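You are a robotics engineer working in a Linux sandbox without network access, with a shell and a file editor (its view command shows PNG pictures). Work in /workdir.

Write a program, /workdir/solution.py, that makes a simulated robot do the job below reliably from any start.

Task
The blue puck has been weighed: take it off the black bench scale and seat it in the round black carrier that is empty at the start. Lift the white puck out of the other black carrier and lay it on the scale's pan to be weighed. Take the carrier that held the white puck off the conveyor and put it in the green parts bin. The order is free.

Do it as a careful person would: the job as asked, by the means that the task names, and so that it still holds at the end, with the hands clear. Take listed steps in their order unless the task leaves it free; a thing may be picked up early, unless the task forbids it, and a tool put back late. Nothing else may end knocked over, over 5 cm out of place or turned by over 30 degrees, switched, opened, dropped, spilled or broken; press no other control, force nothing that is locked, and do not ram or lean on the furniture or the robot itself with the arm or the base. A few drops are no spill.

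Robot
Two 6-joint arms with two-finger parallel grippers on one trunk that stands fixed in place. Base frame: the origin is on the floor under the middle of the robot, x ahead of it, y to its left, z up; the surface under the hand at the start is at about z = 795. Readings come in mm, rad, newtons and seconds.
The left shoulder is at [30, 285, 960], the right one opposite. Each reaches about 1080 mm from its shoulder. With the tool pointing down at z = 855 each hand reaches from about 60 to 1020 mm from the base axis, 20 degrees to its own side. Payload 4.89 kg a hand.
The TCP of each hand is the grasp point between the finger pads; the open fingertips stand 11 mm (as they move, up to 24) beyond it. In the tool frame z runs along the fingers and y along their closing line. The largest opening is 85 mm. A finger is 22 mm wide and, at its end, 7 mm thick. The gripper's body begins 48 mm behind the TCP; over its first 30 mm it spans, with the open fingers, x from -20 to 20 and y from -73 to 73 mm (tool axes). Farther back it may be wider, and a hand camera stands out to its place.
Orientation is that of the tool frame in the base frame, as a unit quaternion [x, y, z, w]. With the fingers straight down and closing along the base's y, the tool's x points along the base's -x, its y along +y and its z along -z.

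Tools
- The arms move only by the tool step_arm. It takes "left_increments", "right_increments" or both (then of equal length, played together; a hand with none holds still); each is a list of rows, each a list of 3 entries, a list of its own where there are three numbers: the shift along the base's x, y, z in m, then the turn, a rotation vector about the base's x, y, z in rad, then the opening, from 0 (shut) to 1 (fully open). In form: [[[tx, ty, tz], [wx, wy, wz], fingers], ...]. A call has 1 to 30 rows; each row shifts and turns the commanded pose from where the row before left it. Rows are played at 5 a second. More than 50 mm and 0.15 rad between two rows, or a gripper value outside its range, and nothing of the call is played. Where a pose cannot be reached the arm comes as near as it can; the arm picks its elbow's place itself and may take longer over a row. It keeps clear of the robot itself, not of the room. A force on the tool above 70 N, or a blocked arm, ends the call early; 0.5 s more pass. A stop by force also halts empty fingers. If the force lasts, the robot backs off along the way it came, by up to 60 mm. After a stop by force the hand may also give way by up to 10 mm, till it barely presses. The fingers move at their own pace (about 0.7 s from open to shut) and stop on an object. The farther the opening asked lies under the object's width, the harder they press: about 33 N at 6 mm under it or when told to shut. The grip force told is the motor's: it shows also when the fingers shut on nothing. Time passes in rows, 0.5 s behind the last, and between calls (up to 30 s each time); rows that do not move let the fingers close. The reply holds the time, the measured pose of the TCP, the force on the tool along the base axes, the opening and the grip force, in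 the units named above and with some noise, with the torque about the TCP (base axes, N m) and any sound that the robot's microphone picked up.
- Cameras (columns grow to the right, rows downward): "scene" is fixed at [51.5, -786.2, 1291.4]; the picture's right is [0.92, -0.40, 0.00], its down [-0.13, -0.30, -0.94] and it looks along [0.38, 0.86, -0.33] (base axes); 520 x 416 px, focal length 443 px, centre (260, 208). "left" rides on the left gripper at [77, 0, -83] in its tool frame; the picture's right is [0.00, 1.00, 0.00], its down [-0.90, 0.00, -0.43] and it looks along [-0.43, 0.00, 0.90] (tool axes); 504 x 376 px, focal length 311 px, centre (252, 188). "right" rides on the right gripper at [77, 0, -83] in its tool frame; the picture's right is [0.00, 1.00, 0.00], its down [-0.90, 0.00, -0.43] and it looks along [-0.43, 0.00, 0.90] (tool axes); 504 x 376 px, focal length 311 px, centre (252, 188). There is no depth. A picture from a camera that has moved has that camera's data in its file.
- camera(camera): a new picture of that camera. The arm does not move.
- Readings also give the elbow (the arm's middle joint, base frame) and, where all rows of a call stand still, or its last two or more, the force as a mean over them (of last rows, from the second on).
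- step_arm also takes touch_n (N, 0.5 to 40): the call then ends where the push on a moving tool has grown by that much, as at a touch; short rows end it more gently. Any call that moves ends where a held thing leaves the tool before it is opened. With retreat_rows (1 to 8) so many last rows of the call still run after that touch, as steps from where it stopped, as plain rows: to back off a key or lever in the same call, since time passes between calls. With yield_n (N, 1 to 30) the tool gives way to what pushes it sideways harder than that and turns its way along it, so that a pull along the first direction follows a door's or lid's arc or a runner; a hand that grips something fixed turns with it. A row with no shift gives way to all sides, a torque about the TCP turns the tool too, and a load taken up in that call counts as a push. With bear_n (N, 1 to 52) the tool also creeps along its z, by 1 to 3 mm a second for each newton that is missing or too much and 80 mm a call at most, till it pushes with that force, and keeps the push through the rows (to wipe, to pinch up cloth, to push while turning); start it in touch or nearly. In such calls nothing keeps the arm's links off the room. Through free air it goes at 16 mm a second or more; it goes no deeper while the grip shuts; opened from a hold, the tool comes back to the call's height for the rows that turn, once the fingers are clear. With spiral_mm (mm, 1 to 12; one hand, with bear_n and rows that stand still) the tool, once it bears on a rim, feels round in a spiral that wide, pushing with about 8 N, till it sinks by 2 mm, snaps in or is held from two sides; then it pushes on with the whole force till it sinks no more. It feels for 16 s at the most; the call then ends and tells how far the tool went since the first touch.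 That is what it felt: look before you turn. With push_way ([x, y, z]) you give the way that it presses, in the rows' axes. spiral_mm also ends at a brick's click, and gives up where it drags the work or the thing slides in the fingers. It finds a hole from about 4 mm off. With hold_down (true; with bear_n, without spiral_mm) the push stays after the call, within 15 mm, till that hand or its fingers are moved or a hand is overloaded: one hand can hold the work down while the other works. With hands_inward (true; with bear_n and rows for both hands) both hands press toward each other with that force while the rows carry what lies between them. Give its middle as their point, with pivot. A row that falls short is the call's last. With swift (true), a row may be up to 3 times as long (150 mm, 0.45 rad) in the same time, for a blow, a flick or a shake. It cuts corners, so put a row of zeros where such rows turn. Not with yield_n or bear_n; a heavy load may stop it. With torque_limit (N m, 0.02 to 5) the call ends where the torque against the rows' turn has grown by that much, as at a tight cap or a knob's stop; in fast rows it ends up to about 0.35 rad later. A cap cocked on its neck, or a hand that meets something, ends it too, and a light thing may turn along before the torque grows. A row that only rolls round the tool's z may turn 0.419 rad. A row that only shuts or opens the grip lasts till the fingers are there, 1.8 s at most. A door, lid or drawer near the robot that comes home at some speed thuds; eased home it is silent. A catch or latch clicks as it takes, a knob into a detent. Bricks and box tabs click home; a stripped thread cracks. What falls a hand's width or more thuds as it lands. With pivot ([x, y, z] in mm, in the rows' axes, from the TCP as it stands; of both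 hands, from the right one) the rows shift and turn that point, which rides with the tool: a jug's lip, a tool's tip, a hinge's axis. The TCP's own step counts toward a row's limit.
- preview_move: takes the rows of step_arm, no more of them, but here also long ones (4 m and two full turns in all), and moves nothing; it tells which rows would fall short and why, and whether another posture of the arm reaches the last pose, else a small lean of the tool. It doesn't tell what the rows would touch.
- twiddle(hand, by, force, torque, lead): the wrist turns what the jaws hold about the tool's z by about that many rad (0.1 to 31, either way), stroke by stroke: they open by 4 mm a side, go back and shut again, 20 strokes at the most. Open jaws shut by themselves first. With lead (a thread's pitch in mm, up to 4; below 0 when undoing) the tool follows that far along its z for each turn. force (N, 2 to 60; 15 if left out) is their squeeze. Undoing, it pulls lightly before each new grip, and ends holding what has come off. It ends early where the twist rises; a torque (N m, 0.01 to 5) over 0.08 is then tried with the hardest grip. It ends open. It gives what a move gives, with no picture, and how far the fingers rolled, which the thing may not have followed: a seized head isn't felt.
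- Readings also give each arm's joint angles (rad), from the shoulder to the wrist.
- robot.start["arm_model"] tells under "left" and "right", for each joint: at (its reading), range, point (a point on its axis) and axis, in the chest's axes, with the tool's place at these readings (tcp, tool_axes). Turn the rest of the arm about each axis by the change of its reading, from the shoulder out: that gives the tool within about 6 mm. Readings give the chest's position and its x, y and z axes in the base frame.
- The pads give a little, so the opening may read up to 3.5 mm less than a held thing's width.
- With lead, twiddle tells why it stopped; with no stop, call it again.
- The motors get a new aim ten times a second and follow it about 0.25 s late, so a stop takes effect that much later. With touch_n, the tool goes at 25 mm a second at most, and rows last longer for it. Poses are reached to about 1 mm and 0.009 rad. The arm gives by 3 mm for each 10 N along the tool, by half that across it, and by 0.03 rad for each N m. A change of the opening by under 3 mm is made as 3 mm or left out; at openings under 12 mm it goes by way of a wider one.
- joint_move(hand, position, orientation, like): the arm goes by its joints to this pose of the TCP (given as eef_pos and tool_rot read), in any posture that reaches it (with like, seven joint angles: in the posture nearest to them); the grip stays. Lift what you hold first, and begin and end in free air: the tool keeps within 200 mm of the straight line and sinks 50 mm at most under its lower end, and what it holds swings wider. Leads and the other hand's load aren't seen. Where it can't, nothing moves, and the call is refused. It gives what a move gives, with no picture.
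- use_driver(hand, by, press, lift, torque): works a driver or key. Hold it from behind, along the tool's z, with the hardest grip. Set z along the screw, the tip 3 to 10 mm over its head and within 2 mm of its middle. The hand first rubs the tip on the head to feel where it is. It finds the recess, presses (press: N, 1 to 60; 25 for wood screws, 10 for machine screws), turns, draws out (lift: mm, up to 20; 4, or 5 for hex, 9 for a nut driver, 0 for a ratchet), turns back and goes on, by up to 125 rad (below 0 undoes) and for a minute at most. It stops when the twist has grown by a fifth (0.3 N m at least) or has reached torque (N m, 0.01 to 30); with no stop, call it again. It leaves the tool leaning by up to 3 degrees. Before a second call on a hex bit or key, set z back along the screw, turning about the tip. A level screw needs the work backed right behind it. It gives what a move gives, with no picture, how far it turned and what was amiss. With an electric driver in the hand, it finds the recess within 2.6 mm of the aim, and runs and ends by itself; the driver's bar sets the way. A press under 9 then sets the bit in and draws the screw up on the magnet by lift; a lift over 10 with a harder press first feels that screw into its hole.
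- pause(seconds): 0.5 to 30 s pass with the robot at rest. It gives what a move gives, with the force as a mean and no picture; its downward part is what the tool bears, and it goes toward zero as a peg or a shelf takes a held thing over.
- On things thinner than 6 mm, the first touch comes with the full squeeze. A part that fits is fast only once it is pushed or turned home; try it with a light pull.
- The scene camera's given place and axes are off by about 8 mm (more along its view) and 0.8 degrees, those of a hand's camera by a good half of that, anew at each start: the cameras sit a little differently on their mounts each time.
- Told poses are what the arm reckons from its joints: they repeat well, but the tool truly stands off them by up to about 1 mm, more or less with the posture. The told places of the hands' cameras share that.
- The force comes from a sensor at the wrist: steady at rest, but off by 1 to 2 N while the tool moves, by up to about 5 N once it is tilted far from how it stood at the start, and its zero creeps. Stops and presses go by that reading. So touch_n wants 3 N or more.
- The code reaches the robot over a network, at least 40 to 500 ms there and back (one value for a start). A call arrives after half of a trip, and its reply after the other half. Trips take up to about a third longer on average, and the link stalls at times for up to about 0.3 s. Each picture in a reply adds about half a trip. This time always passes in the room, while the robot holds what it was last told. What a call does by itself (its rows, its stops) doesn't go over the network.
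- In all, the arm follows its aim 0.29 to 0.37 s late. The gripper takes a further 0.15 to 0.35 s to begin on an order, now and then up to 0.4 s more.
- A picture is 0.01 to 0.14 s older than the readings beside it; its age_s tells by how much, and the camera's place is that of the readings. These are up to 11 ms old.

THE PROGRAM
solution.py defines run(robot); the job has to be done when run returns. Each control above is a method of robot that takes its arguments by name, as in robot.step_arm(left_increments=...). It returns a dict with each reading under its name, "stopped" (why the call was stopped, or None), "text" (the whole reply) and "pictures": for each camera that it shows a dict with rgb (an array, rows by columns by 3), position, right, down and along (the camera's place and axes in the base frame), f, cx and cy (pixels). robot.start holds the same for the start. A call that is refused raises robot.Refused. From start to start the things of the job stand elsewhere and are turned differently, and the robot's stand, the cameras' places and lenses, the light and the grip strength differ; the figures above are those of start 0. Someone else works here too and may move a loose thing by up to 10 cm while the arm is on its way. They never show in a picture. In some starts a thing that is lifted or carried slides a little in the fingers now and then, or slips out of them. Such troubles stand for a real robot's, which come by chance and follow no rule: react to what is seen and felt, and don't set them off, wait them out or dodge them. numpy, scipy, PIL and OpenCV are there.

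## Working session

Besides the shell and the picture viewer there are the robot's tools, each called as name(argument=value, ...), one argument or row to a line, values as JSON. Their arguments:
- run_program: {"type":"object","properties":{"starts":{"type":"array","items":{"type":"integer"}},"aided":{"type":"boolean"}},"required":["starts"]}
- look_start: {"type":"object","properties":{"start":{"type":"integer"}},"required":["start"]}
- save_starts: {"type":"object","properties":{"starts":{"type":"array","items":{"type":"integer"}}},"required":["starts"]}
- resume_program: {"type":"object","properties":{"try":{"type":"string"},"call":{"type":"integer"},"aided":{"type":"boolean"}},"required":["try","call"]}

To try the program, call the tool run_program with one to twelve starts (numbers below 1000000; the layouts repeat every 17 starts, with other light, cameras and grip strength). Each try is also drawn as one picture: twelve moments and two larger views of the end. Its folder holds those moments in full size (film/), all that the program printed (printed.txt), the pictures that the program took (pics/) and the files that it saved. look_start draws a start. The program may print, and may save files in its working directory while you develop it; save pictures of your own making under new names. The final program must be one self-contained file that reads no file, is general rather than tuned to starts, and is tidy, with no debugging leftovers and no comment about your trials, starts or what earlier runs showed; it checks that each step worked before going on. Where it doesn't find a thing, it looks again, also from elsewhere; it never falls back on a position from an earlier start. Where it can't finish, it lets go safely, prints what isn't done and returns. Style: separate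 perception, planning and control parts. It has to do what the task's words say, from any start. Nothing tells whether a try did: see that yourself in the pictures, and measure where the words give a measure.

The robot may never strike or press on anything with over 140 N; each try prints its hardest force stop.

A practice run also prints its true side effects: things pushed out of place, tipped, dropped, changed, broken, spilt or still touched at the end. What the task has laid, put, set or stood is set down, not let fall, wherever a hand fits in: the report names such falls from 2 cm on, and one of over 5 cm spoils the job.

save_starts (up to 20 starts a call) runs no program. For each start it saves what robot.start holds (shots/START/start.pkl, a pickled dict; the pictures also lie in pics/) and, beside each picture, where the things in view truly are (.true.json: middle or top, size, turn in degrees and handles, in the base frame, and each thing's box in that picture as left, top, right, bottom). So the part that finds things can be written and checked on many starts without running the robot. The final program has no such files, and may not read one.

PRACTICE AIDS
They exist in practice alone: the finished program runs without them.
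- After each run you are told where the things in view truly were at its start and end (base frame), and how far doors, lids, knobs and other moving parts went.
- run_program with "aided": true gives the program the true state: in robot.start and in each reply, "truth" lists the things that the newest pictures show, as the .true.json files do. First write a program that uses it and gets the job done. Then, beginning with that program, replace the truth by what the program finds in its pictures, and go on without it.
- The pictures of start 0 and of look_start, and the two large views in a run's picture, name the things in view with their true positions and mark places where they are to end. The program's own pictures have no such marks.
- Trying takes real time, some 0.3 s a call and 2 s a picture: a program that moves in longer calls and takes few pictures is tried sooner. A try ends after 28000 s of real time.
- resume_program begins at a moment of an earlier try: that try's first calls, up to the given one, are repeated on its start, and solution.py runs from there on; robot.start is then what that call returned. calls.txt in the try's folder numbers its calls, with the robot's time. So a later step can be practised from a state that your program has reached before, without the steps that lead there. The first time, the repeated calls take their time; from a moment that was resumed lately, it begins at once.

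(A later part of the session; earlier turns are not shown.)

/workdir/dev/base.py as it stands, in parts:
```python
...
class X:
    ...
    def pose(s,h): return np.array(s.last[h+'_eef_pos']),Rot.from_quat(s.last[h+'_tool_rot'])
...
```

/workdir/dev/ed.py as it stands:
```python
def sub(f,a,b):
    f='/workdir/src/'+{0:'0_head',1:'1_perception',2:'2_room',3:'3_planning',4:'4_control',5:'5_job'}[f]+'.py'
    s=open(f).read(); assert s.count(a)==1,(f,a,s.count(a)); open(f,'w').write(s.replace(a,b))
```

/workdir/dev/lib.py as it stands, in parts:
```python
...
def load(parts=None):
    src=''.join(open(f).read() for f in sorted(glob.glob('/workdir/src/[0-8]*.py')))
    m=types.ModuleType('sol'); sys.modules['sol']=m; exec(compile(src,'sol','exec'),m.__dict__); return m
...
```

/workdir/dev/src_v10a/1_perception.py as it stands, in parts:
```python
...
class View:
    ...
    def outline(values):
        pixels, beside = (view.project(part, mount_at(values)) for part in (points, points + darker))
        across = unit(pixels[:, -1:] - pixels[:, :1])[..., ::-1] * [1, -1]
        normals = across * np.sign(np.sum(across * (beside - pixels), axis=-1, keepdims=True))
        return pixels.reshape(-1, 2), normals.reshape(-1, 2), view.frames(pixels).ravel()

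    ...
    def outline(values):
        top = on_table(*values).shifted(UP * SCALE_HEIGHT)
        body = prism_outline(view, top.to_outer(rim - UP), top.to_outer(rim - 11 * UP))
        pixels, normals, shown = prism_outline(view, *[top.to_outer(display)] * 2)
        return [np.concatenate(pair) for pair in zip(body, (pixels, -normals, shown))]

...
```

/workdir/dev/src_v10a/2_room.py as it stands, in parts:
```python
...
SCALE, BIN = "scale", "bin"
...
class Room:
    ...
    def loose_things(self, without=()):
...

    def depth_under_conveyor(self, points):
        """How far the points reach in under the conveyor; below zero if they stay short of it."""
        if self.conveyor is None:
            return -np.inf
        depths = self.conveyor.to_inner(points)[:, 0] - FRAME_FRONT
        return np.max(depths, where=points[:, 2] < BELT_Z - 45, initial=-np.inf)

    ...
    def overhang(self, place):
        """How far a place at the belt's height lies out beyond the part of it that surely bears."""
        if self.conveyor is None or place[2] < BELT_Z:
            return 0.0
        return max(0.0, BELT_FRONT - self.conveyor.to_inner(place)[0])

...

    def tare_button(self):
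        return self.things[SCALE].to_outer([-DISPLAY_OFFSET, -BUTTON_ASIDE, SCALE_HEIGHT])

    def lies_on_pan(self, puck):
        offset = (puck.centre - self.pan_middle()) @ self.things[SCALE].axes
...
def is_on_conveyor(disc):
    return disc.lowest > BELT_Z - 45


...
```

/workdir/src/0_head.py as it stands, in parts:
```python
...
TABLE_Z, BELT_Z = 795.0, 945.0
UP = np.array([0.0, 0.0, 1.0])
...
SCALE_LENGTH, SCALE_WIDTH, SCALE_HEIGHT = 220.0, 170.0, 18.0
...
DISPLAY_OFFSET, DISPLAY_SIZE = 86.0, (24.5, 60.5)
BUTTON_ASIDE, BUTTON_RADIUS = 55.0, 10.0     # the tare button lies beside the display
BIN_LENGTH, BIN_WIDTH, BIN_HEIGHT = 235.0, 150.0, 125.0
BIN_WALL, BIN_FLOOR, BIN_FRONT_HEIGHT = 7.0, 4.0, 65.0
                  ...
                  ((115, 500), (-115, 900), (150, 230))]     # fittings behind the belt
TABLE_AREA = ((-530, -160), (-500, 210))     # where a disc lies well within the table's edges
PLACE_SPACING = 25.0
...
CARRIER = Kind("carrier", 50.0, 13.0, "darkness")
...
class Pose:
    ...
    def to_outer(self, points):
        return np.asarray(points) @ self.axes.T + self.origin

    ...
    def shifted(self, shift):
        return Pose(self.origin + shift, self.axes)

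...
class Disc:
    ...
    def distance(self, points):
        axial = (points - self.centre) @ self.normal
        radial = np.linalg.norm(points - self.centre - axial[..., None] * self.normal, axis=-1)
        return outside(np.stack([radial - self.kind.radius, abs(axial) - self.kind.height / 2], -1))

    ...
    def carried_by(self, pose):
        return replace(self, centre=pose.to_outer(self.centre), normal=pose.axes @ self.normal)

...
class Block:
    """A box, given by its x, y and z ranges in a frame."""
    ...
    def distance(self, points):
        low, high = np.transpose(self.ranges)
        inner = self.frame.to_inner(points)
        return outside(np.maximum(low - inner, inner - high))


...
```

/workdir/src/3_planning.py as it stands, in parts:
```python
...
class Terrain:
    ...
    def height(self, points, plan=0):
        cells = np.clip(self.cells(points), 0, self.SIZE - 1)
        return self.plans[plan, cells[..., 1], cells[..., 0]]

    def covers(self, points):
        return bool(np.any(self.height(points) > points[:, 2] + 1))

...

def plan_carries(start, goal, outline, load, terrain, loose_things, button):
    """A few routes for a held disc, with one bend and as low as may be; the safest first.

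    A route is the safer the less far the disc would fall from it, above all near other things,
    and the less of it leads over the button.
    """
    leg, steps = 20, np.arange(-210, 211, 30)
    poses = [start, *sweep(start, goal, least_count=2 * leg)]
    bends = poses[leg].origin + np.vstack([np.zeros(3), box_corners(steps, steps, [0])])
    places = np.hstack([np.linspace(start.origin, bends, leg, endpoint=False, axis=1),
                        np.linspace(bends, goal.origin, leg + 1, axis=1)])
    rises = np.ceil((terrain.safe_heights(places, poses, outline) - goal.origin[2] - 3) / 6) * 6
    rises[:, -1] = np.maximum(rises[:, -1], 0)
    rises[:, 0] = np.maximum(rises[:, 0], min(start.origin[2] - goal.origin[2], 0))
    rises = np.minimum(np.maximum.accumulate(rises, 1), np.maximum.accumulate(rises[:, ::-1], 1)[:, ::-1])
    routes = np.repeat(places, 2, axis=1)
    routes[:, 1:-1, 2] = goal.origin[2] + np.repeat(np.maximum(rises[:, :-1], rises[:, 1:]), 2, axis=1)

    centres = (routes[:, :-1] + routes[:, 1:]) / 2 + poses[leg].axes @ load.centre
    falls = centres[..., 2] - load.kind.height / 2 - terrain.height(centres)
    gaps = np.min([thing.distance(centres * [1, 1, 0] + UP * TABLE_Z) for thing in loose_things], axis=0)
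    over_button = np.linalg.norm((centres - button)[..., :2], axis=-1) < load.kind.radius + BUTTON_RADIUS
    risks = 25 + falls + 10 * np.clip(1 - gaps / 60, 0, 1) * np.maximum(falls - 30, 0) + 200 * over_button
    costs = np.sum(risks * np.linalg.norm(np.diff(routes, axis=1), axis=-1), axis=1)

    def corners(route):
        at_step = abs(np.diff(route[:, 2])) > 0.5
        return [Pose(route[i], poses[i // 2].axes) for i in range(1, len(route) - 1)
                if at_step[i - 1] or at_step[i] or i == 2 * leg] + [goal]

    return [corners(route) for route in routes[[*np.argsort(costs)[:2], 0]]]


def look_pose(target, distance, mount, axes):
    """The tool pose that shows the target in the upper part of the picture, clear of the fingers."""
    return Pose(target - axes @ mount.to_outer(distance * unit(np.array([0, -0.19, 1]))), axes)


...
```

```bash
cd /workdir; cat src/4_control.py src/5_job.py
```

```text
# ======================================================================================
# Control
# ======================================================================================

FREE_STEP, CARRY_STEP, DRAG_STEP, FEEL_STEP = 45.0, 30.0, 7.0, 3.0      # mm a row
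TOUCH_FORCE, LIGHT_FORCE, PIN_FORCE = 4.0, 11.0, 42.0                    # N


class Setback(Exception):
    """Something did not go as planned; the step may be tried again."""


class Blocked(Setback):
    """The fingers met something before they got down to the grasp."""


class Slipped(Setback):
    """The held thing has left the fingers."""


def rows_along(poses, openings):
    """The rows from each pose to the next, with the opening or openings to be asked at the poses."""
    openings = np.broadcast_to(openings, len(poses)) / FULL_OPENING
    return [[((b.origin - a.origin) / 1000).tolist(), turn_vector(b.axes @ a.axes.T).tolist(), float(opening)]
            for a, b, opening in zip(poses, poses[1:], openings[1:])]


class Arm:
    """One arm, with its gripper and camera. load is the held disc, in the tool frame."""

    def __init__(self, robot, name):
        self.robot, self.name = robot, name
        self.side = 1 if name == "left" else -1
        self.load, self.load_name, self.load_width, self.grip = None, None, 0.0, None
        self.opening_asked = FULL_OPENING
        self.take_readings(robot.start)
        picture = robot.start["pictures"][name]
        self.mount = self.told_mount = self.pose.inverse() @ camera_pose(picture)
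        self.calibration_views = [View(picture, self.pose, self.told_mount, self.opening)]

    def take_readings(self, reply):
        """Note pose and opening, and check that the load is still held; returns why the call stopped."""
        self.pose = Pose(np.array(reply[f"{self.name}_eef_pos"], float),
                         Rotation.from_quat(reply[f"{self.name}_tool_rot"]).as_matrix())
        self.opening = float(reply[f"{self.name}_opening"])
        stopped = reply["stopped"] or ""
        if self.load is not None and ("left the tool" in stopped or self.opening < self.load_width - 5):
            raise Slipped(f"the {self.load_name} slipped out of the fingers")
        return stopped

    def body(self):
        return body_points(self.opening, self.load)

    def outline(self, pose):
        """Points of the hand, its load and the wrist in the base frame, were the tool at this pose."""
        return np.vstack([pose.to_outer(self.body()), wrist_points(pose, self.side)])

    def rows(self, waypoints, step, turn_step):
        """Rows that lead through the waypoints, each at most step long and turning by turn_step."""
        poses = [self.pose]
        for waypoint in waypoints:
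            poses += sweep(poses[-1], waypoint, step, turn_step)
        return rows_along(poses, self.opening_asked)

    def reaches(self, waypoints):
        try:
            reply = self.robot.preview_move(**{f"{self.name}_increments": self.rows(waypoints, 150, 0.6)})
        except self.robot.Refused:
            return False
        return "every row is in reach" in reply["text"]

    def play(self, rows, **options):
        """Play rows and return why they were stopped, if they were."""
        for first in range(0, len(rows), 30):
            try:
                reply = self.robot.step_arm(**{f"{self.name}_increments": rows[first:first + 30]}, **options)
            except self.robot.Refused as refusal:
                raise Setback(f"a move was refused: {refusal}") from refusal
            stopped = self.take_readings(reply)
            if stopped:
                break
        return stopped

    def move(self, *waypoints, step=None):
        step = step or (FREE_STEP if self.load is None else CARRY_STEP)
        stopped = self.play(self.rows(waypoints, step, 0.12))
        if stopped or np.linalg.norm(self.pose.origin - waypoints[-1].origin) > 15:
            raise Setback(f"the {self.name} hand did not arrive: {stopped or 'out of reach'}")

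    def feel(self, goal, step=FEEL_STEP):
        """Move slowly toward the goal until something is touched; returns whether it was."""
        return bool(self.play(self.rows([goal], step, 0.05), touch_n=TOUCH_FORCE))

    def bear_down(self, rows, force):
        """Play rows while the tool keeps pressing down."""
        self.play(rows, bear_n=force, push_way=(-UP).tolist())

    def set_opening(self, opening):
        self.opening_asked = min(opening, FULL_OPENING)
        self.play(self.rows([self.pose], FREE_STEP, 0.12))

    def take(self, name, disc, grip, grasp):
        """Come down to the grasp, shut the fingers, and check that they hold what they should."""
        self.move(grasp.advanced(-HOVER))
        self.feel(grasp.advanced(grip.probe))
        if grasp.to_inner(self.pose.origin)[2] < -2.5:
            raise Blocked(f"the fingers met something on their way down to the {name}")
        if grip.probe:
            self.move(self.pose.shifted(0.5 * UP))
        self.set_opening(0.0)
        if abs(self.opening - grip.width) > 4.5:
            raise Setback(f"the fingers missed the {name}")
        held = disc.carried_by(self.pose.inverse())
        self.load, self.load_name = replace(held, normal=-np.sign(held.normal[2]) * held.normal), name
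        self.load_width, self.grip = self.opening, grip

    def rest_on(self, touch):
        """Bring the fingertips down on what lies at this pose."""
        self.move(touch.advanced(-HOVER))
        if not self.feel(touch.advanced(9)):
            raise Setback("the fingertips found nothing to rest on")
        if touch.to_inner(self.pose.origin)[2] < -9:
            raise Setback("the fingertips met something on their way down")

    def drag(self, shift):
        """Pin down the disc that the fingertips rest on, draw it along at that height, and lift off."""
        still = rows_along([self.pose] * 9, self.opening_asked)
        self.bear_down(still, PIN_FORCE)
        self.play(self.rows([self.pose.shifted(shift)], DRAG_STEP, 0.05))
        self.bear_down(still, TOUCH_FORCE)
        self.play(self.rows([self.pose.advanced(-HOVER)], DRAG_STEP, 0.05))

    def topple(self, shift):
        """Draw the crest that the fingertips rest on over by shift, following it down, and lift off."""
        self.bear_down(self.rows([self.pose] * 4 + [self.pose.shifted(shift)], DRAG_STEP, 0.05), LIGHT_FORCE)
        self.play(self.rows([self.pose.advanced(-HOVER)], DRAG_STEP, 0.05))

    def overturn(self, turning):
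        """Turn over the carrier that the fingers rest on; pinned down, it bears their squeeze."""
        start, rolled, squeeze = turning.rolling[0], turning.rolling[-1], FULL_OPENING - 5
        rolling = (rows_along([start] * 6, FULL_OPENING)
                   + rows_along([start] * 6 + turning.rolling, squeeze))
        closing = (rows_along([rolled] * 6, squeeze)
                   + rows_along(turning.closing, np.minimum(turning.openings, squeeze)))
        for rows, force, end in (rolling, PIN_FORCE, rolled), (closing, LIGHT_FORCE, turning.closing[-1]):
            self.bear_down(rows, force)
            self.opening_asked = min(self.opening + 4, FULL_OPENING)
            if self.pose.origin[2] < end.origin[2] - 12:
                raise Setback("the carrier did not rise with the fingers")
        self.topple(TOPPLING_DRAG * turning.way)

    def let_go(self, opening):
        """Open the fingers; returns the disc that they held, in the base frame."""
        disc, self.load = self.load.carried_by(self.pose), None
        self.set_opening(opening)
        return disc

    def look(self):
        """A new view, taken at rest. The first ones calibrate the camera; a held disc is measured anew."""
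        self.take_readings(self.robot.pause(seconds=0.5))
        picture = self.robot.camera(camera=self.name)["pictures"][self.name]
        if len(self.calibration_views) < 3 and self.opening > FULL_OPENING - 1:
            views = self.calibration_views
            views.append(View(picture, self.pose, self.told_mount, self.opening))
            self.mount = calibrate_mount(views[-1], np.mean([view.brightness for view in views], axis=0))
        view = View(picture, self.pose, self.mount, self.opening)
        if self.load is not None:
            held = fit_held(view, self.load.carried_by(self.pose))
            if held is not None:
                self.load = held.carried_by(self.pose.inverse())
            view.hide_disc(self.load.carried_by(self.pose))
        return view


# ======================================================================================
# The job
# ======================================================================================

ROUNDS, ATTEMPTS, APPROACHES, DRAGS = 3, 8, 5, 10
SEAT_NUDGES = [np.zeros(3)] * 3 + [2.2 * heading(angle) for angle in np.radians([0, 120, 240, 60, 180, 300])]
FAR_LOOK, BELT_LOOK = 480.0, 380.0
CLOSE_LOOK = {BLUE: 170.0, WHITE: 290.0, SEAT: 250.0, SPARE: 290.0, SCALE: 380.0, BIN: 430.0}
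BENCH_PLACES = [np.array([x, y, TABLE_Z]) for x, y in
                [(420, -220), (400, 270), (620, 50), (280, -350), (620, -400), (620, 400), (280, 50),
                 (300, 480), (450, -620)]]
BELT_PLACES = [np.array([x, y, BELT_Z]) for x, y in [(830, 160), (830, -120), (830, 420)]]


class Impasse(Setback):
    """A setback after which the same step would fail in the same way."""


class Job:
    """Ties perception, planning and control together; one arm works while the other is parked."""

    def __init__(self, robot):
        self.robot = robot
        self.left, self.right = Arm(robot, "left"), Arm(robot, "right")
        self.room = Room()
        self.parked = set()
        self.spare_is_upside_down = False
        self.picks = 0

    # ---- Getting about ----------------------------------------------------------------

    def other(self, arm):
        return self.right if arm is self.left else self.left

    def arms_for(self, name, place):
        """Both arms, first the one that suits this thing at this place."""
        boundary = 130 if name in (BLUE, SEAT) else -200
        return (self.left, self.right) if place[1] > boundary else (self.right, self.left)

    def find_way(self, arm, poses, back=0.0, rise=0.0, onward=lift_off):
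        """The first pose from which the hand can also go its way onward, with a route to it; or None.

        The route stops short of the pose: by back along the fingers, and by rise above.
        """
        room, without = self.room, [] if arm.load is None else [arm.load_name]
        terrain = Terrain(room.obstacles(without))

        def arm_is_clear(pose):
            return not any(terrain.covers(link_points(step, arm.side)) for step in (pose, *onward(pose)))

        for pose in islice(filter(arm_is_clear, poses), 16):
            goal = pose.advanced(-back).shifted(rise * UP)
            if terrain.covers(arm.outline(goal)):
                continue
            if arm.load is None:
                routes = [plan_route(arm.pose, goal, arm.outline, terrain)]
            else:
                routes = plan_carries(arm.pose, goal, arm.outline, arm.load, terrain,
                                      room.loose_things(without), room.tare_button())
            for route in routes:
                if arm.reaches([*route, pose, *onward(pose)]):
                    return pose, route
        return None

    def travel(self, arm, poses, **manner):
        """Go the way that find_way gives in this manner; returns the pose that it leads to, or None."""
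        depth = self.room.depth_under_conveyor(arm.pose.to_outer(arm.body()))
        if depth > 0:
            arm.move(arm.pose.shifted(-depth * heading(0)), step=15)
        if (way := self.find_way(arm, poses, **manner)) is None:
            return None
        pose, route = way
        self.parked.discard(arm)
        arm.move(*route)
        return pose

    def use(self, arm):
        """The arm, once the other one has made way."""
        self.park(self.other(arm))
        return arm

    def park(self, arm):
        """Take the arm to its own side, with its camera on the scale."""
        if arm not in self.parked and SCALE in self.room.things:
            if self.travel(arm, side_poses(self.room.place_of(SCALE), arm.side, arm.mount)) is None:
                raise Impasse(f"the {arm.name} hand cannot make way")
            self.parked.add(arm)

    # ---- Looking ----------------------------------------------------------------------

    def look_at(self, name, target, distance):
        """A view of the place where a thing may be, or None if no hand gets there."""
        open_side = self.room.open_side(name, target)
        for arm in self.arms_for(name, target):
            poses = rank_poses(look_poses(target, distance, arm.mount, open_side), body_points(FULL_OPENING),
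                               self.room.obstacles())
            if self.travel(self.use(arm), poses) is not None:
                if arm.opening_asked < FULL_OPENING:
                    arm.set_opening(FULL_OPENING)
                return arm.look()
        return None

    def locate(self, name):
        """Find a thing, first where it is expected; returns a close view of it."""
        room, close = self.room, CLOSE_LOOK[name]
        places = BENCH_PLACES + (BELT_PLACES if name in (WHITE, SPARE) else [])
        looks = []
        if name in room.things:
            expected = room.place_of(name)
            places = sorted(places, key=lambda place: np.linalg.norm(place - expected))
            looks = [(expected, close), (expected, FAR_LOOK)]
        elif name == WHITE:
            places = BELT_PLACES
        looks += [(place, FAR_LOOK if place[2] < BELT_Z else BELT_LOOK) for place in places]
        for target, distance in looks:
            for _ in range(3):
                view = self.look_at(name, target, distance)
                if view is None or not room.spot(view, name):
                    break
                if distance == close and flat_distance(room.place_of(name), target) < 45:
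                    return view
                target, distance = room.place_of(name), close
        raise Impasse(f"the {name} is nowhere to be seen")

    def watch_scale(self, arm):
        """Let a parked arm find the scale, from elsewhere if need be; returns whether it did."""
        others = iter(side_poses(self.room.place_of(SCALE), arm.side, arm.mount)[1:])
        while not self.room.spot(arm.look(), SCALE):
            if self.travel(arm, others) is None:
                return False
        return True

    def survey(self):
        """Get to know where everything stands, from afar where that is enough."""
        for place, names in zip(BENCH_PLACES, [(BLUE, SEAT, SCALE), (BIN,)]):
            view = self.look_at(names[0], place, FAR_LOOK)
            for name in names if view else ():
                self.room.spot(view, name)
        for name in (SCALE, BIN, WHITE, SEAT):
            if name == BIN or name not in self.room.things:
                self.locate(name)

    # ---- Picking up and setting down --------------------------------------------------

    def hover_over(self, name, plan, opening, onward):
        """Bring a hand with this opening over a pose of the plan at a disc; returns arm and pose, or None."""
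        disc = self.room.things[name]
        poses = plan(self.room, name, disc)
        for arm in self.arms_for(name, disc.centre) if poses else ():
            if arm.opening_asked != opening:
                arm.set_opening(opening)
            pose = self.travel(self.use(arm), poses, back=HOVER, onward=onward)
            if pose is not None:
                return arm, pose
        return None

    def draw_out(self, name, plan, onward, bad_places):
        """Topple a disc that stands, or slide one that lies toward a place where a hand gets at it.

        Returns whether that could be tried.
        """
        room = self.room
        if room.things[name].stands:
            self.locate(name)
        disc = room.things[name]
        shifts = ways_down(disc, room.obstacles(without=[name])) if disc.stands else (
            shift for shift, place, poses in ways_out(room, name, plan, bad_places)
            if self.find_way(self.use(self.arms_for(name, place)[0]), poses, back=HOVER, onward=onward))
        for shift in islice(shifts, APPROACHES):
            if hovering := self.hover_over(name, partial(free_drags, shift), 0.0, partial(dragging, shift)):
                arm, touch = hovering
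                arm.rest_on(touch)
                (arm.topple if disc.stands else arm.drag)(shift)
                room.note_push(name, shift)
                self.locate(name)
                return True
        return False

    def approach(self, name, plan, opening, onward=lift_off):
        """Hover over a disc until two looks agree on its place, making room first if need be.

        Returns the arm and the one of the plan's poses to which it is to come down.
        """
        room, confirmed, bad_places = self.room, False, []
        for _ in range(APPROACHES):
            while not (hovering := self.hover_over(name, plan, opening, onward)):
                bad_places.append(room.things[name].foot)
                if len(bad_places) > DRAGS or not self.draw_out(name, plan, onward, bad_places):
                    raise Impasse(f"no hand can get at the {name}")
            (arm, pose), expected = hovering, room.things[name]
            if room.spot(arm.look(), name) or confirmed:
                if room.things[name].is_near(expected):
                    return arm, pose.shifted(room.things[name].centre - expected.centre)
            else:
                self.locate(name)
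                confirmed = room.things[name].is_near(expected)
        raise Setback(f"the {name} does not stay where it was seen")

    def pick(self, name):
        """Take a disc up; returns the arm that holds it."""
        arm, grasp = self.approach(name, free_grasps, GRIPS[name].opening)
        self.picks += 1
        arm.take(name, self.room.things[name], GRIPS[name], grasp)
        arm.move(arm.pose.shifted(ROUTE_MARGIN * UP), step=10)
        return arm

    def pick_spare(self):
        """Take the carrier up. If the fingers find no recess, it is turned over before the next try."""
        if self.spare_is_upside_down:
            self.spare_is_upside_down = False
            self.turn_over(SPARE)
        try:
            return self.pick(SPARE)
        except Blocked:
            self.spare_is_upside_down = self.room.things[SPARE].is_on_table
            raise

    def turn_over(self, name):
        arm, touch = self.approach(name, free_overturns, FULL_OPENING, lambda pose: Overturn(pose).waypoints)
        turning = Overturn(touch)
        arm.rest_on(touch)
        arm.overturn(turning)
        self.room.note_push(name, OVERTURN_LENGTH * turning.way)
        self.locate(name)

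    def hover_to_set(self, arm, options, height):
        """Bring the held disc over the best of these setting poses; returns that pose."""
        obstacles = self.room.obstacles(without=[arm.load_name] + [SEAT] * (arm.load_name == BLUE))
        body = np.vstack([arm.body(), body_points(arm.grip.opening)])
        ranked = rank_poses([(pose.shifted(2 * UP), cost) for pose, cost in options], body, obstacles)
        pose = self.travel(arm, [pose.shifted(-2 * UP) for pose in ranked], rise=height)
        if pose is None:
            raise Setback(f"there is no room to set the {arm.load_name} down")
        return pose

    def set_down(self, arm, pose):
        """Lower the held disc until it rests at about this pose, and let go.

        A carrier, held off its middle, may turn in the fingers before it pushes back.
        """
        yields = arm.load.kind is CARRIER
        touched = arm.feel(pose.shifted((-4 if yields else -9) * UP), step=5)
        if not (touched or yields) or arm.pose.origin[2] > pose.origin[2] + 15:
            raise Setback(f"the {arm.load_name} did not come to rest where it should")
        self.release(arm)

    def release(self, arm):
        """Let go of a disc that rests, and draw the fingers clear of it."""
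        name = arm.load_name
        self.room.things[name] = arm.let_go(arm.grip.opening)
        self.room.fallen.discard(name)
        arm.move(arm.pose.shifted(HOVER * UP), step=15)

    def put_aside(self, arm):
        """Set the held disc down on a free part of the table, or else on what is under it."""
        try:
            obstacles = self.room.obstacles(without=[arm.load_name])
            options = table_settings(arm.load, arm.pose, self.room.table_places(), obstacles)
            self.set_down(arm, self.hover_to_set(arm, options, ROUTE_MARGIN))
        except Slipped:
            raise
        except Setback:
            arm.feel(arm.pose.shifted((TABLE_Z - 9 - arm.load.carried_by(arm.pose).lowest) * UP), step=5)
            self.release(arm)

    def recover(self, setback):
        """After a setback, leave both hands empty."""
        print(f"Setback: {setback}.")
        for arm in (self.left, self.right):
            try:
                if arm.load is not None and not isinstance(setback, Slipped):
                    self.put_aside(arm)
                elif arm.load is not None:
                    self.room.note_fall(arm.load_name, arm.let_go(arm.load_width + 9))
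                    self.robot.pause(seconds=1.0)
                elif arm not in self.parked:
                    if arm.opening_asked == 0:
                        arm.set_opening(arm.opening + 14)
                    arm.move(arm.pose.shifted(ROUTE_MARGIN * UP))
            except Slipped as slip:
                self.recover(slip)
            except Setback as trouble:
                print(f"Setback: {trouble}.")

    # ---- The three steps, each with its check -----------------------------------------

    def blue_is_seated(self):
        self.locate(SEAT)
        view = self.locate(BLUE)
        puck, seat = self.room.things[BLUE], self.room.things[SEAT]
        return (flat_distance(puck.centre, seat.centre) < 20 and is_seated(view, puck, seat)
                and BLUE not in self.room.fallen)

    def seat_blue(self):
        room = self.room
        arm = self.pick(BLUE)
        for nudge in SEAT_NUDGES:
            expected = room.things[SEAT]
            options = level_settings(arm.load, expected.top - RECESS_DEPTH * UP, tool_yaw(arm.pose))
            self.hover_to_set(arm, options, HOVER)
            if not room.spot(arm.look(), SEAT):
                raise Setback(f"the {SEAT} is not where it was")
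            if room.things[SEAT].is_near(expected) and self.lower_into_seat(arm, nudge):
                return self.release(arm)
        raise Setback(f"the {BLUE} does not go into the carrier")

    def lower_into_seat(self, arm, nudge):
        """Lower the puck until it touches; returns whether it got down to the floor of the recess."""
        floor = self.room.things[SEAT].foot + (CARRIER.height - RECESS_DEPTH) * UP
        seated = setting_pose(arm.load, floor + nudge, tool_yaw(arm.pose))
        over_rim = seated.shifted((RECESS_DEPTH + 4) * UP)
        if not arm.feel(over_rim, step=5) and flat_distance(arm.pose.origin, over_rim.origin) > 0.3:
            arm.move(over_rim)
        return arm.feel(seated.shifted(-5 * UP)) and arm.pose.origin[2] < seated.origin[2] + 2.2

    def white_is_on_pan(self):
        self.locate(WHITE)
        if WHITE in self.room.fallen or is_on_conveyor(self.room.things[WHITE]):
            return False
        self.locate(SCALE)
        return self.room.lies_on_pan(self.room.things[WHITE])

    def lay_white(self):
        room = self.room
        if BLUE in room.things and flat_distance(room.things[BLUE].centre, room.pan_middle()) < 100:
            raise Impasse("the pan is not free")
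        arm = self.pick(WHITE)
        for _ in range(APPROACHES):
            expected = room.pan_middle()
            options = level_settings(arm.load, expected, tool_yaw(arm.pose))
            pose = self.hover_to_set(arm, options, ROUTE_MARGIN)
            if not self.watch_scale(self.other(arm)):
                raise Setback(f"the {SCALE} is not where it was")
            if flat_distance(room.pan_middle(), expected) < 14:
                arm.look()
                return self.set_down(arm, setting_pose(arm.load, expected, tool_yaw(pose)))
        raise Setback(f"the {SCALE} does not stay where it was seen")

    def spare_is_in_bin(self):
        try:
            self.locate(SPARE)
        except Impasse:
            if shows_black_in_bin(self.locate(BIN), self.room.things[BIN]):
                return True
            raise
        if is_on_conveyor(self.room.things[SPARE]):
            return False
        self.locate(BIN)
        return self.room.lies_in_bin(self.room.things[SPARE])

    def bin_spare(self):
        room = self.room
        arm = self.pick_spare()
        for _ in range(APPROACHES):
            expected, load = room.things[BIN], arm.load
            options = bin_settings(load, expected, tool_yaw(arm.pose))
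            pose = self.hover_to_set(arm, options, BIN_HEIGHT + ROUTE_MARGIN)
            if not room.spot(arm.look(), BIN):
                raise Setback(f"the {BIN} is not where it was")
            ends = [[BIN_LENGTH / 2, 0, 0], [-BIN_LENGTH / 2, 0, 0]]
            shift = abs(room.things[BIN].to_outer(ends) - expected.to_outer(ends)).max()
            if shift < 6 and arm.load.is_near(load):
                return self.set_down(arm, pose)
        raise Setback(f"the {BIN} does not stay where it was seen")

    # ---- The whole --------------------------------------------------------------------

    def see_through(self, check, act):
        """Act until the check holds; returns whether it does."""
        for attempt in range(ATTEMPTS + 1):
            try:
                if check():
                    return True
                if attempt < ATTEMPTS:
                    act()
            except Setback as setback:
                self.recover(setback)
                if isinstance(setback, Impasse):
                    break
        return False

    def work(self):
        """Do the steps, then go over them again until a round needs no work. Returns what is undone."""
        steps = {"seating the blue puck in the carrier": (self.blue_is_seated, self.seat_blue),
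                 "laying the white puck on the scale's pan": (self.white_is_on_pan, self.lay_white),
                 "putting the conveyor's carrier in the bin": (self.spare_is_in_bin, self.bin_spare)}
        undone = list(steps)
        try:
            self.survey()
            for _ in range(ROUNDS):
                picks = self.picks
                undone = [title for title, step in steps.items() if not self.see_through(*step)]
                if self.picks == picks:
                    break
            for arm in (self.left, self.right):
                self.park(arm)
        except Setback as setback:
            self.recover(setback)
        return undone


def run(robot):
    undone = Job(robot).work()
    print("Not done: " + "; ".join(undone) + "." if undone else "All three steps are done.")
```

```bash
cd /workdir; cat dev/t20.py dev/layouts.py build.sh dev/res.sh
```

```text
import sys, time, tracemalloc, resource; sys.path.insert(0,'/workdir')
from solution import *
room=Room(); room.conveyor=on_table(896,114,0)
room.things[BIN]=on_table(428,137,1); room.things[SCALE]=on_table(570,-135,0)
room.things[SEAT]=Disc(CARRIER,np.array([504,-365,801.5]),UP)
load=Disc(BLUE_PUCK,np.array([0,0,11.]),-UP)
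start=Pose(np.array([524.5,-119.7,853.5]),tool_axes(0)); goal=Pose(np.array([504,-365,857.]),tool_axes(0))
def outline(p): return np.vstack([p.to_outer(body_points(76,load)), wrist_points(p,-1)])
print(outline(start).shape)
T=Terrain(room.obstacles())
tracemalloc.start(); t=time.process_time()
r=plan_carries(start,goal,outline,load,T,room.loose_things())
print('cpu',time.process_time()-t,'peak MB',tracemalloc.get_traced_memory()[1]/1e6, 'rss',resource.getrusage(resource.RUSAGE_SELF).ru_maxrss/1e3)
print([[np.round(p.origin).tolist() for p in x] for x in r])
import sys, json, glob; sys.path.insert(0,'/workdir')
from solution import *
def layout(n):
    th={}
    for f in glob.glob(f'/workdir/shots/{n}/pics/*.true.json'):
        for t in json.load(open(f))['things']:
            key=t['name']
            if key in('puck','puck carrier'): key+= 'hi' if t['centre'][2]>900 else 'lo'
            th[key]=t
    room=Room()
    pan=th['bench scale pan']['top']; room.conveyor=on_table(pan[0]+308,pan[1]+249,0)
    room.things[SCALE]=on_table(pan[0]-18,pan[1],0)
    b=th.get('parts bin') or th['good bin']; c=b.get('centre') or b['top']
    room.things[BIN]=on_table(c[0],c[1],np.radians(b['yaw']-90))
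    c=th['carrier']['top']; room.things[SEAT]=Disc(CARRIER,np.array([c[0],c[1],801.5]),UP)
    room.things[BLUE]=Disc(BLUE_PUCK,np.array([c[0],c[1],812.5]),UP)
    room.things[WHITE]=Disc(WHITE_PUCK,np.array([pan[0],pan[1],822.5]),UP)
    return room
#!/bin/sh
# build.sh [dev]: concatenates src into solution.py
cd /workdir && cat src/[0-8]*.py > solution.py && if [ "$1" = dev ]; then cat dev/wrap.py >> solution.py; fi && python3 -m py_compile solution.py && wc -l solution.py
#!/bin/sh
# res.sh Wx Wy < body : dev build whose run resumes with a known conveyor anchor; body uses job, room
cd /workdir; ./build.sh dev >/dev/null
printf '\n\ndef run(robot):\n  try:\n    job = Job(_Proxy(robot).resumed()); room = job.room; room.conveyor = on_table(%s, %s, 0)\n    for a in (job.left, job.right): a.calibration_views = [v for v in a.calibration_views if v.opening > 84]\n' $1 $2 >> solution.py
sed 's/^/    /' >> solution.py
printf '  except Exception: print(_tb.format_exc()[-900:])\n' >> solution.py
python3 -m py_compile solution.py
```

```bash
cd /workdir; cp -r src dev/src_v10b
cd dev; cat > e1.py <<'E'
from ed import sub
sub(0, '''TABLE_AREA = ''', '''STATION_PITFALLS = [((-106, -104), (-900, 900), (0, 0)),     # the belt's edge
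                    ((-152, 0), (110, 900), (0, 0)),         # left leg and motor cover
                    ((-900, 0), (270, 900), (0, 0))]         # the table's end
OVER_THE_LEG = [(-55, 122, 0), (-180, 122, 0)]               # a way across the belt's edge
TABLE_AREA = ''')
sub(0, '''BUTTON_ASIDE, BUTTON_RADIUS = 55.0, 10.0     # the tare button lies beside the display
''', '''TARE_BUTTON = ((-96, -76), (-65, -45), (0, 0))
''')
sub(2, '''    def tare_button(self):
        return self.things[SCALE].to_outer([-DISPLAY_OFFSET, -BUTTON_ASIDE, SCALE_HEIGHT])

''', '')
sub(2, '''    def depth_under_conveyor(self''', '''    def pitfalls(self):
        """The parts of the floor plan where a falling disc would do harm or be hard to get back."""
        return [Block(self.things[SCALE], TARE_BUTTON)] + [Block(self.conveyor, area) for area in PITFALLS]

    def depth_under_conveyor(self''')
sub(0, 'STATION_PITFALLS = [((-106, -104), (-900, 900), (0, 0)),     # the belt\'s edge\n                    ((-152, 0), (110, 900), (0, 0)),         # left leg and motor cover\n                    ((-900, 0), (270, 900), (0, 0))]         # the table\'s end\n',
       'PITFALLS = [((-106, -104), (-900, 900), (0, 0)),             # the belt\'s edge\n            ((-152, 0), (110, 900), (0, 0)),                 # left leg and motor cover\n            ((-900, 0), (270, 900), (0, 0))]                 # the table\'s end\n')
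sub(3, '''def plan_carries(start, goal, outline, load, terrain, loose_things, button):''', '''def plan_carries(start, goal, outline, load, terrain, loose_things, pitfalls):''')
sub(3, '''    and the less of it leads over the button.''', '''    and the less of it leads over pitfalls.''')
sub(3, '''    centres = (routes[:, :-1] + routes[:, 1:]) / 2 + poses[leg].axes @ load.centre
    falls = centres[..., 2] - load.kind.height / 2 - terrain.height(centres)
    gaps = np.min([thing.distance(centres * [1, 1, 0] + UP * TABLE_Z) for thing in loose_things], axis=0)
    over_button = np.linalg.norm((centres - button)[..., :2], axis=-1) < load.kind.radius + BUTTON_RADIUS
    risks = 25 + falls + 10 * np.clip(1 - gaps / 60, 0, 1) * np.maximum(falls - 30, 0) + 200 * over_button
''', '''    centres = routes + np.repeat([pose.axes @ load.centre for pose in poses], 2, axis=0)
    centres = (centres[:, :-1] + centres[:, 1:]) / 2
    feet = centres * [1, 1, 0] + UP * TABLE_Z
    falls = centres[..., 2] - load.kind.height / 2 - terrain.height(centres)
    gaps = np.min([thing.distance(feet) for thing in loose_things], axis=0)
    risks = 25 + falls + 10 * np.clip(1 - gaps / 60, 0, 1) * np.maximum(falls - 30, 0)
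    risks += 300 * np.sum([pitfall.distance(feet) < load.kind.radius for pitfall in pitfalls], axis=0)
''')
sub(3, '''def look_pose(target, distance''', '''def ways_off_belt(room, start, load):
    """Choices of waypoints with which a carry begins, the best first.

    A puck leaves the belt over the conveyor's leg, where it cannot roll in under the conveyor.
    """
    held = load.carried_by(start)
    if load.kind is CARRIER or not is_on_conveyor(held) or room.overhang(held.centre) > 0:
        return [[start]]
    return [[start.shifted(place - held.foot) for place in room.conveyor.to_outer(OVER_THE_LEG)], [start]]


def look_pose(target, distance''')
sub(5, '''                routes = plan_carries(arm.pose, goal, arm.outline, arm.load, terrain,
                                      room.loose_things(without), room.tare_button())
''', '''                routes = (lead + route for lead in ways_off_belt(room, arm.pose, arm.load)
                          if not any(terrain.covers(arm.outline(step)) for step in lead[:-1])
                          for route in plan_carries(lead[-1], goal, arm.outline, arm.load, terrain,
                                                    room.loose_things(without), room.pitfalls()))
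''')
E
PYTHONPATH=. python3 e1.py; cd ..; grep -n "BUTTON" src/*.py; ./build.sh; grep -n "step_arm\|preview" runs/074_start146/log.txt | head -5; head -40 runs/074_start146/log.txt | cut -c1-200
```

```text
src/0_head.py:28:TARE_BUTTON = ((-96, -76), (-65, -45), (0, 0))
src/2_room.py:97:        return [Block(self.things[SCALE], TARE_BUTTON)] + [Block(self.conveyor, area) for area in PITFALLS]
1873 solution.py
13:15 preview left left hand would fall short: row 4, 5, 6 (row 4: joint 3 at its end (1 is at the shoulder); short by 37.0 mm and 0.0 rad; no clear posture reaches the 
17:20 preview left left hand would fall short: row 1, 2, 3 (row 1: joint 3 at its end (1 is at the shoulder); short by 41.0 mm and 0.07 rad; no clear posture reaches the
70:86 preview left left hand would fall short: row 3, 4, 5 (row 3: joint 3 at its end (1 is at the shoulder); short by 37.0 mm and 0.175 rad; no clear posture reaches th
94:116 preview left left hand would fall short: row 3, 4, 5 (row 3: joint 3 at its end (1 is at the shoulder); short by 66.0 mm and 0.0 rad; no clear posture reaches the 
121:148 preview left left hand would fall short: row 4 (row 4: joint 3 at its end (1 is at the shoulder); short by 39.0 mm and 0.0 rad; no clear posture reaches the last p
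2 t1.9 right 5  [377.5, -218.6, 1176.0] yaw 0 tip 0 F [0.6, 0.3, -0.1] o 85.3 
4 PIC 0 right [377.4, -218.7, 1176.1]  | 
   spot blue puck [540.0, -135.4, 819.4] tilt 0 sup 1.00 0.3s
   spot carrier on the table [458.1, -300.2, 801.5] tilt 0 sup 1.00 0.4s
   spot scale [520.8, -136.4, 795.0] yaw -0.4 0.4s
6 t8.3 right 14  [518.6, -436.9, 1208.2] yaw 90 tip 29 F [0.0, 0.1, 0.3] o 85.3 
8 t10.0 left 4  [355.2, 270.7, 1175.2] yaw 0 tip 0 F [0.1, 0.7, 0.0] o 85.3 
10 PIC 1 left [355.3, 270.6, 1175.1]  | 
   spot bin [356.3, 313.2, 795.0] yaw 136.8 0.1s
12 t13.1 left 2  [319.4, 312.8, 1187.0] yaw 0 tip 0 F [0.6, 0.8, 0.2] o 85.3 
14 PIC 2 left [319.6, 312.7, 1187.0]  | 
   spot bin [356.3, 313.2, 795.0] yaw 136.8 0.0s
15 preview left left hand would fall short: row 4, 5, 6 (row 4: joint 3 at its end (1 is at the shoulder); short by 37.0 mm and 0.0 rad; no clear posture reaches the 
17 t18.2 left 11  [749.0, 160.0, 1218.6] yaw 0 tip 12 F [0.6, 1.0, -0.2] o 85.3 
19 PIC 3 left [748.8, 160.3, 1217.9]  | 
   spot white puck [846.1, 114.0, 963.0] tilt 0 sup 1.00 1.9s
20 preview left left hand would fall short: row 1, 2, 3 (row 1: joint 3 at its end (1 is at the shoulder); short by 41.0 mm and 0.07 rad; no clear posture reaches the
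22 t22.6 left 2  [804.2, 113.8, 1165.0] yaw 0 tip 12 F [0.8, -0.1, 0.1] o 85.3 
24 PIC 4 left [804.4, 114.1, 1164.7]  | 
   spot white puck [846.3, 114.0, 963.5] tilt 0 sup 1.00 0.0s
26 t27.6 left 14  [520.6, 171.5, 1211.1] yaw -90 tip 29 F [2.4, 0.6, -0.4] o 85.3 
28 t31.3 right 14  [472.2, -298.0, 960.3] yaw 0 tip 0 F [0.2, 0.2, 0.5] o 85.3 
30 PIC 5 right [472.2, -298.1, 960.4]  | 
   spot carrier on the table [458.3, -299.3, 801.5] tilt 0 sup 1.00 0.0s
32 t34.8 right 5  [574.4, -134.6, 904.1] yaw 0 tip 0 F [0.5, 0.4, 0.0] o 85.3 
34 PIC 6 right [574.5, -134.7, 903.9]  | 
   spot blue puck [537.9, -134.8, 822.0] tilt 0 sup 1.00 0.0s
36 t37.8 right 2  [538.4, -135.2, 867.9] yaw 0 tip 0 F [0.7, 0.2, 0.7] o 85.3 
38 PIC 7 right [538.6, -135.1, 867.9]  | 
   spot blue puck [538.5, -135.2, 821.6] tilt 0 sup 1.00 0.0s
39 t40.0 right 1  [538.4, -134.9, 866.9] yaw 0 tip 0 F [0.8, 0.2, 0.3] o 85.3 
40 t43.1 right 12 {'touch_n': 4.0} [537.9, -135.1, 832.9] yaw 0 tip 0 F [0.2, -0.3, 0.9] o 85.3 
41 t45.3 right 1  [538.1, -135.1, 833.2] yaw 0 tip 0 F [0.2, -0.2, 0.1] o 76.0 
42 t46.4 right 2  [538.1, -134.9, 853.1] yaw 0 tip 0 F [0.3, -0.3, -1.4] o 76.0 
44 t49.8 right 9  [481.4, -234.9, 855.9] yaw 0 tip 1 F [0.2, -0.3, 0.9] o 0.0 stopped in row 5 (right hand): the held thing left the tool; the commanded pose 
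PRINT Setback: the blue puck slipped out of the fingers.
45 t51.5 right 1  [481.5, -234.8, 854.8] yaw 0 tip 1 F [0.6, 0.0, 0.0] o 85.3 
46 pause {'seconds': 1.0} 
48 t54.6 right 3  [472.4, -298.3, 961.5] yaw 0 tip 1 F [-0.2, 0.2, -0.2] o 85.3 
50 PIC 8 right [472.4, -298.1, 961.3]  | 
```

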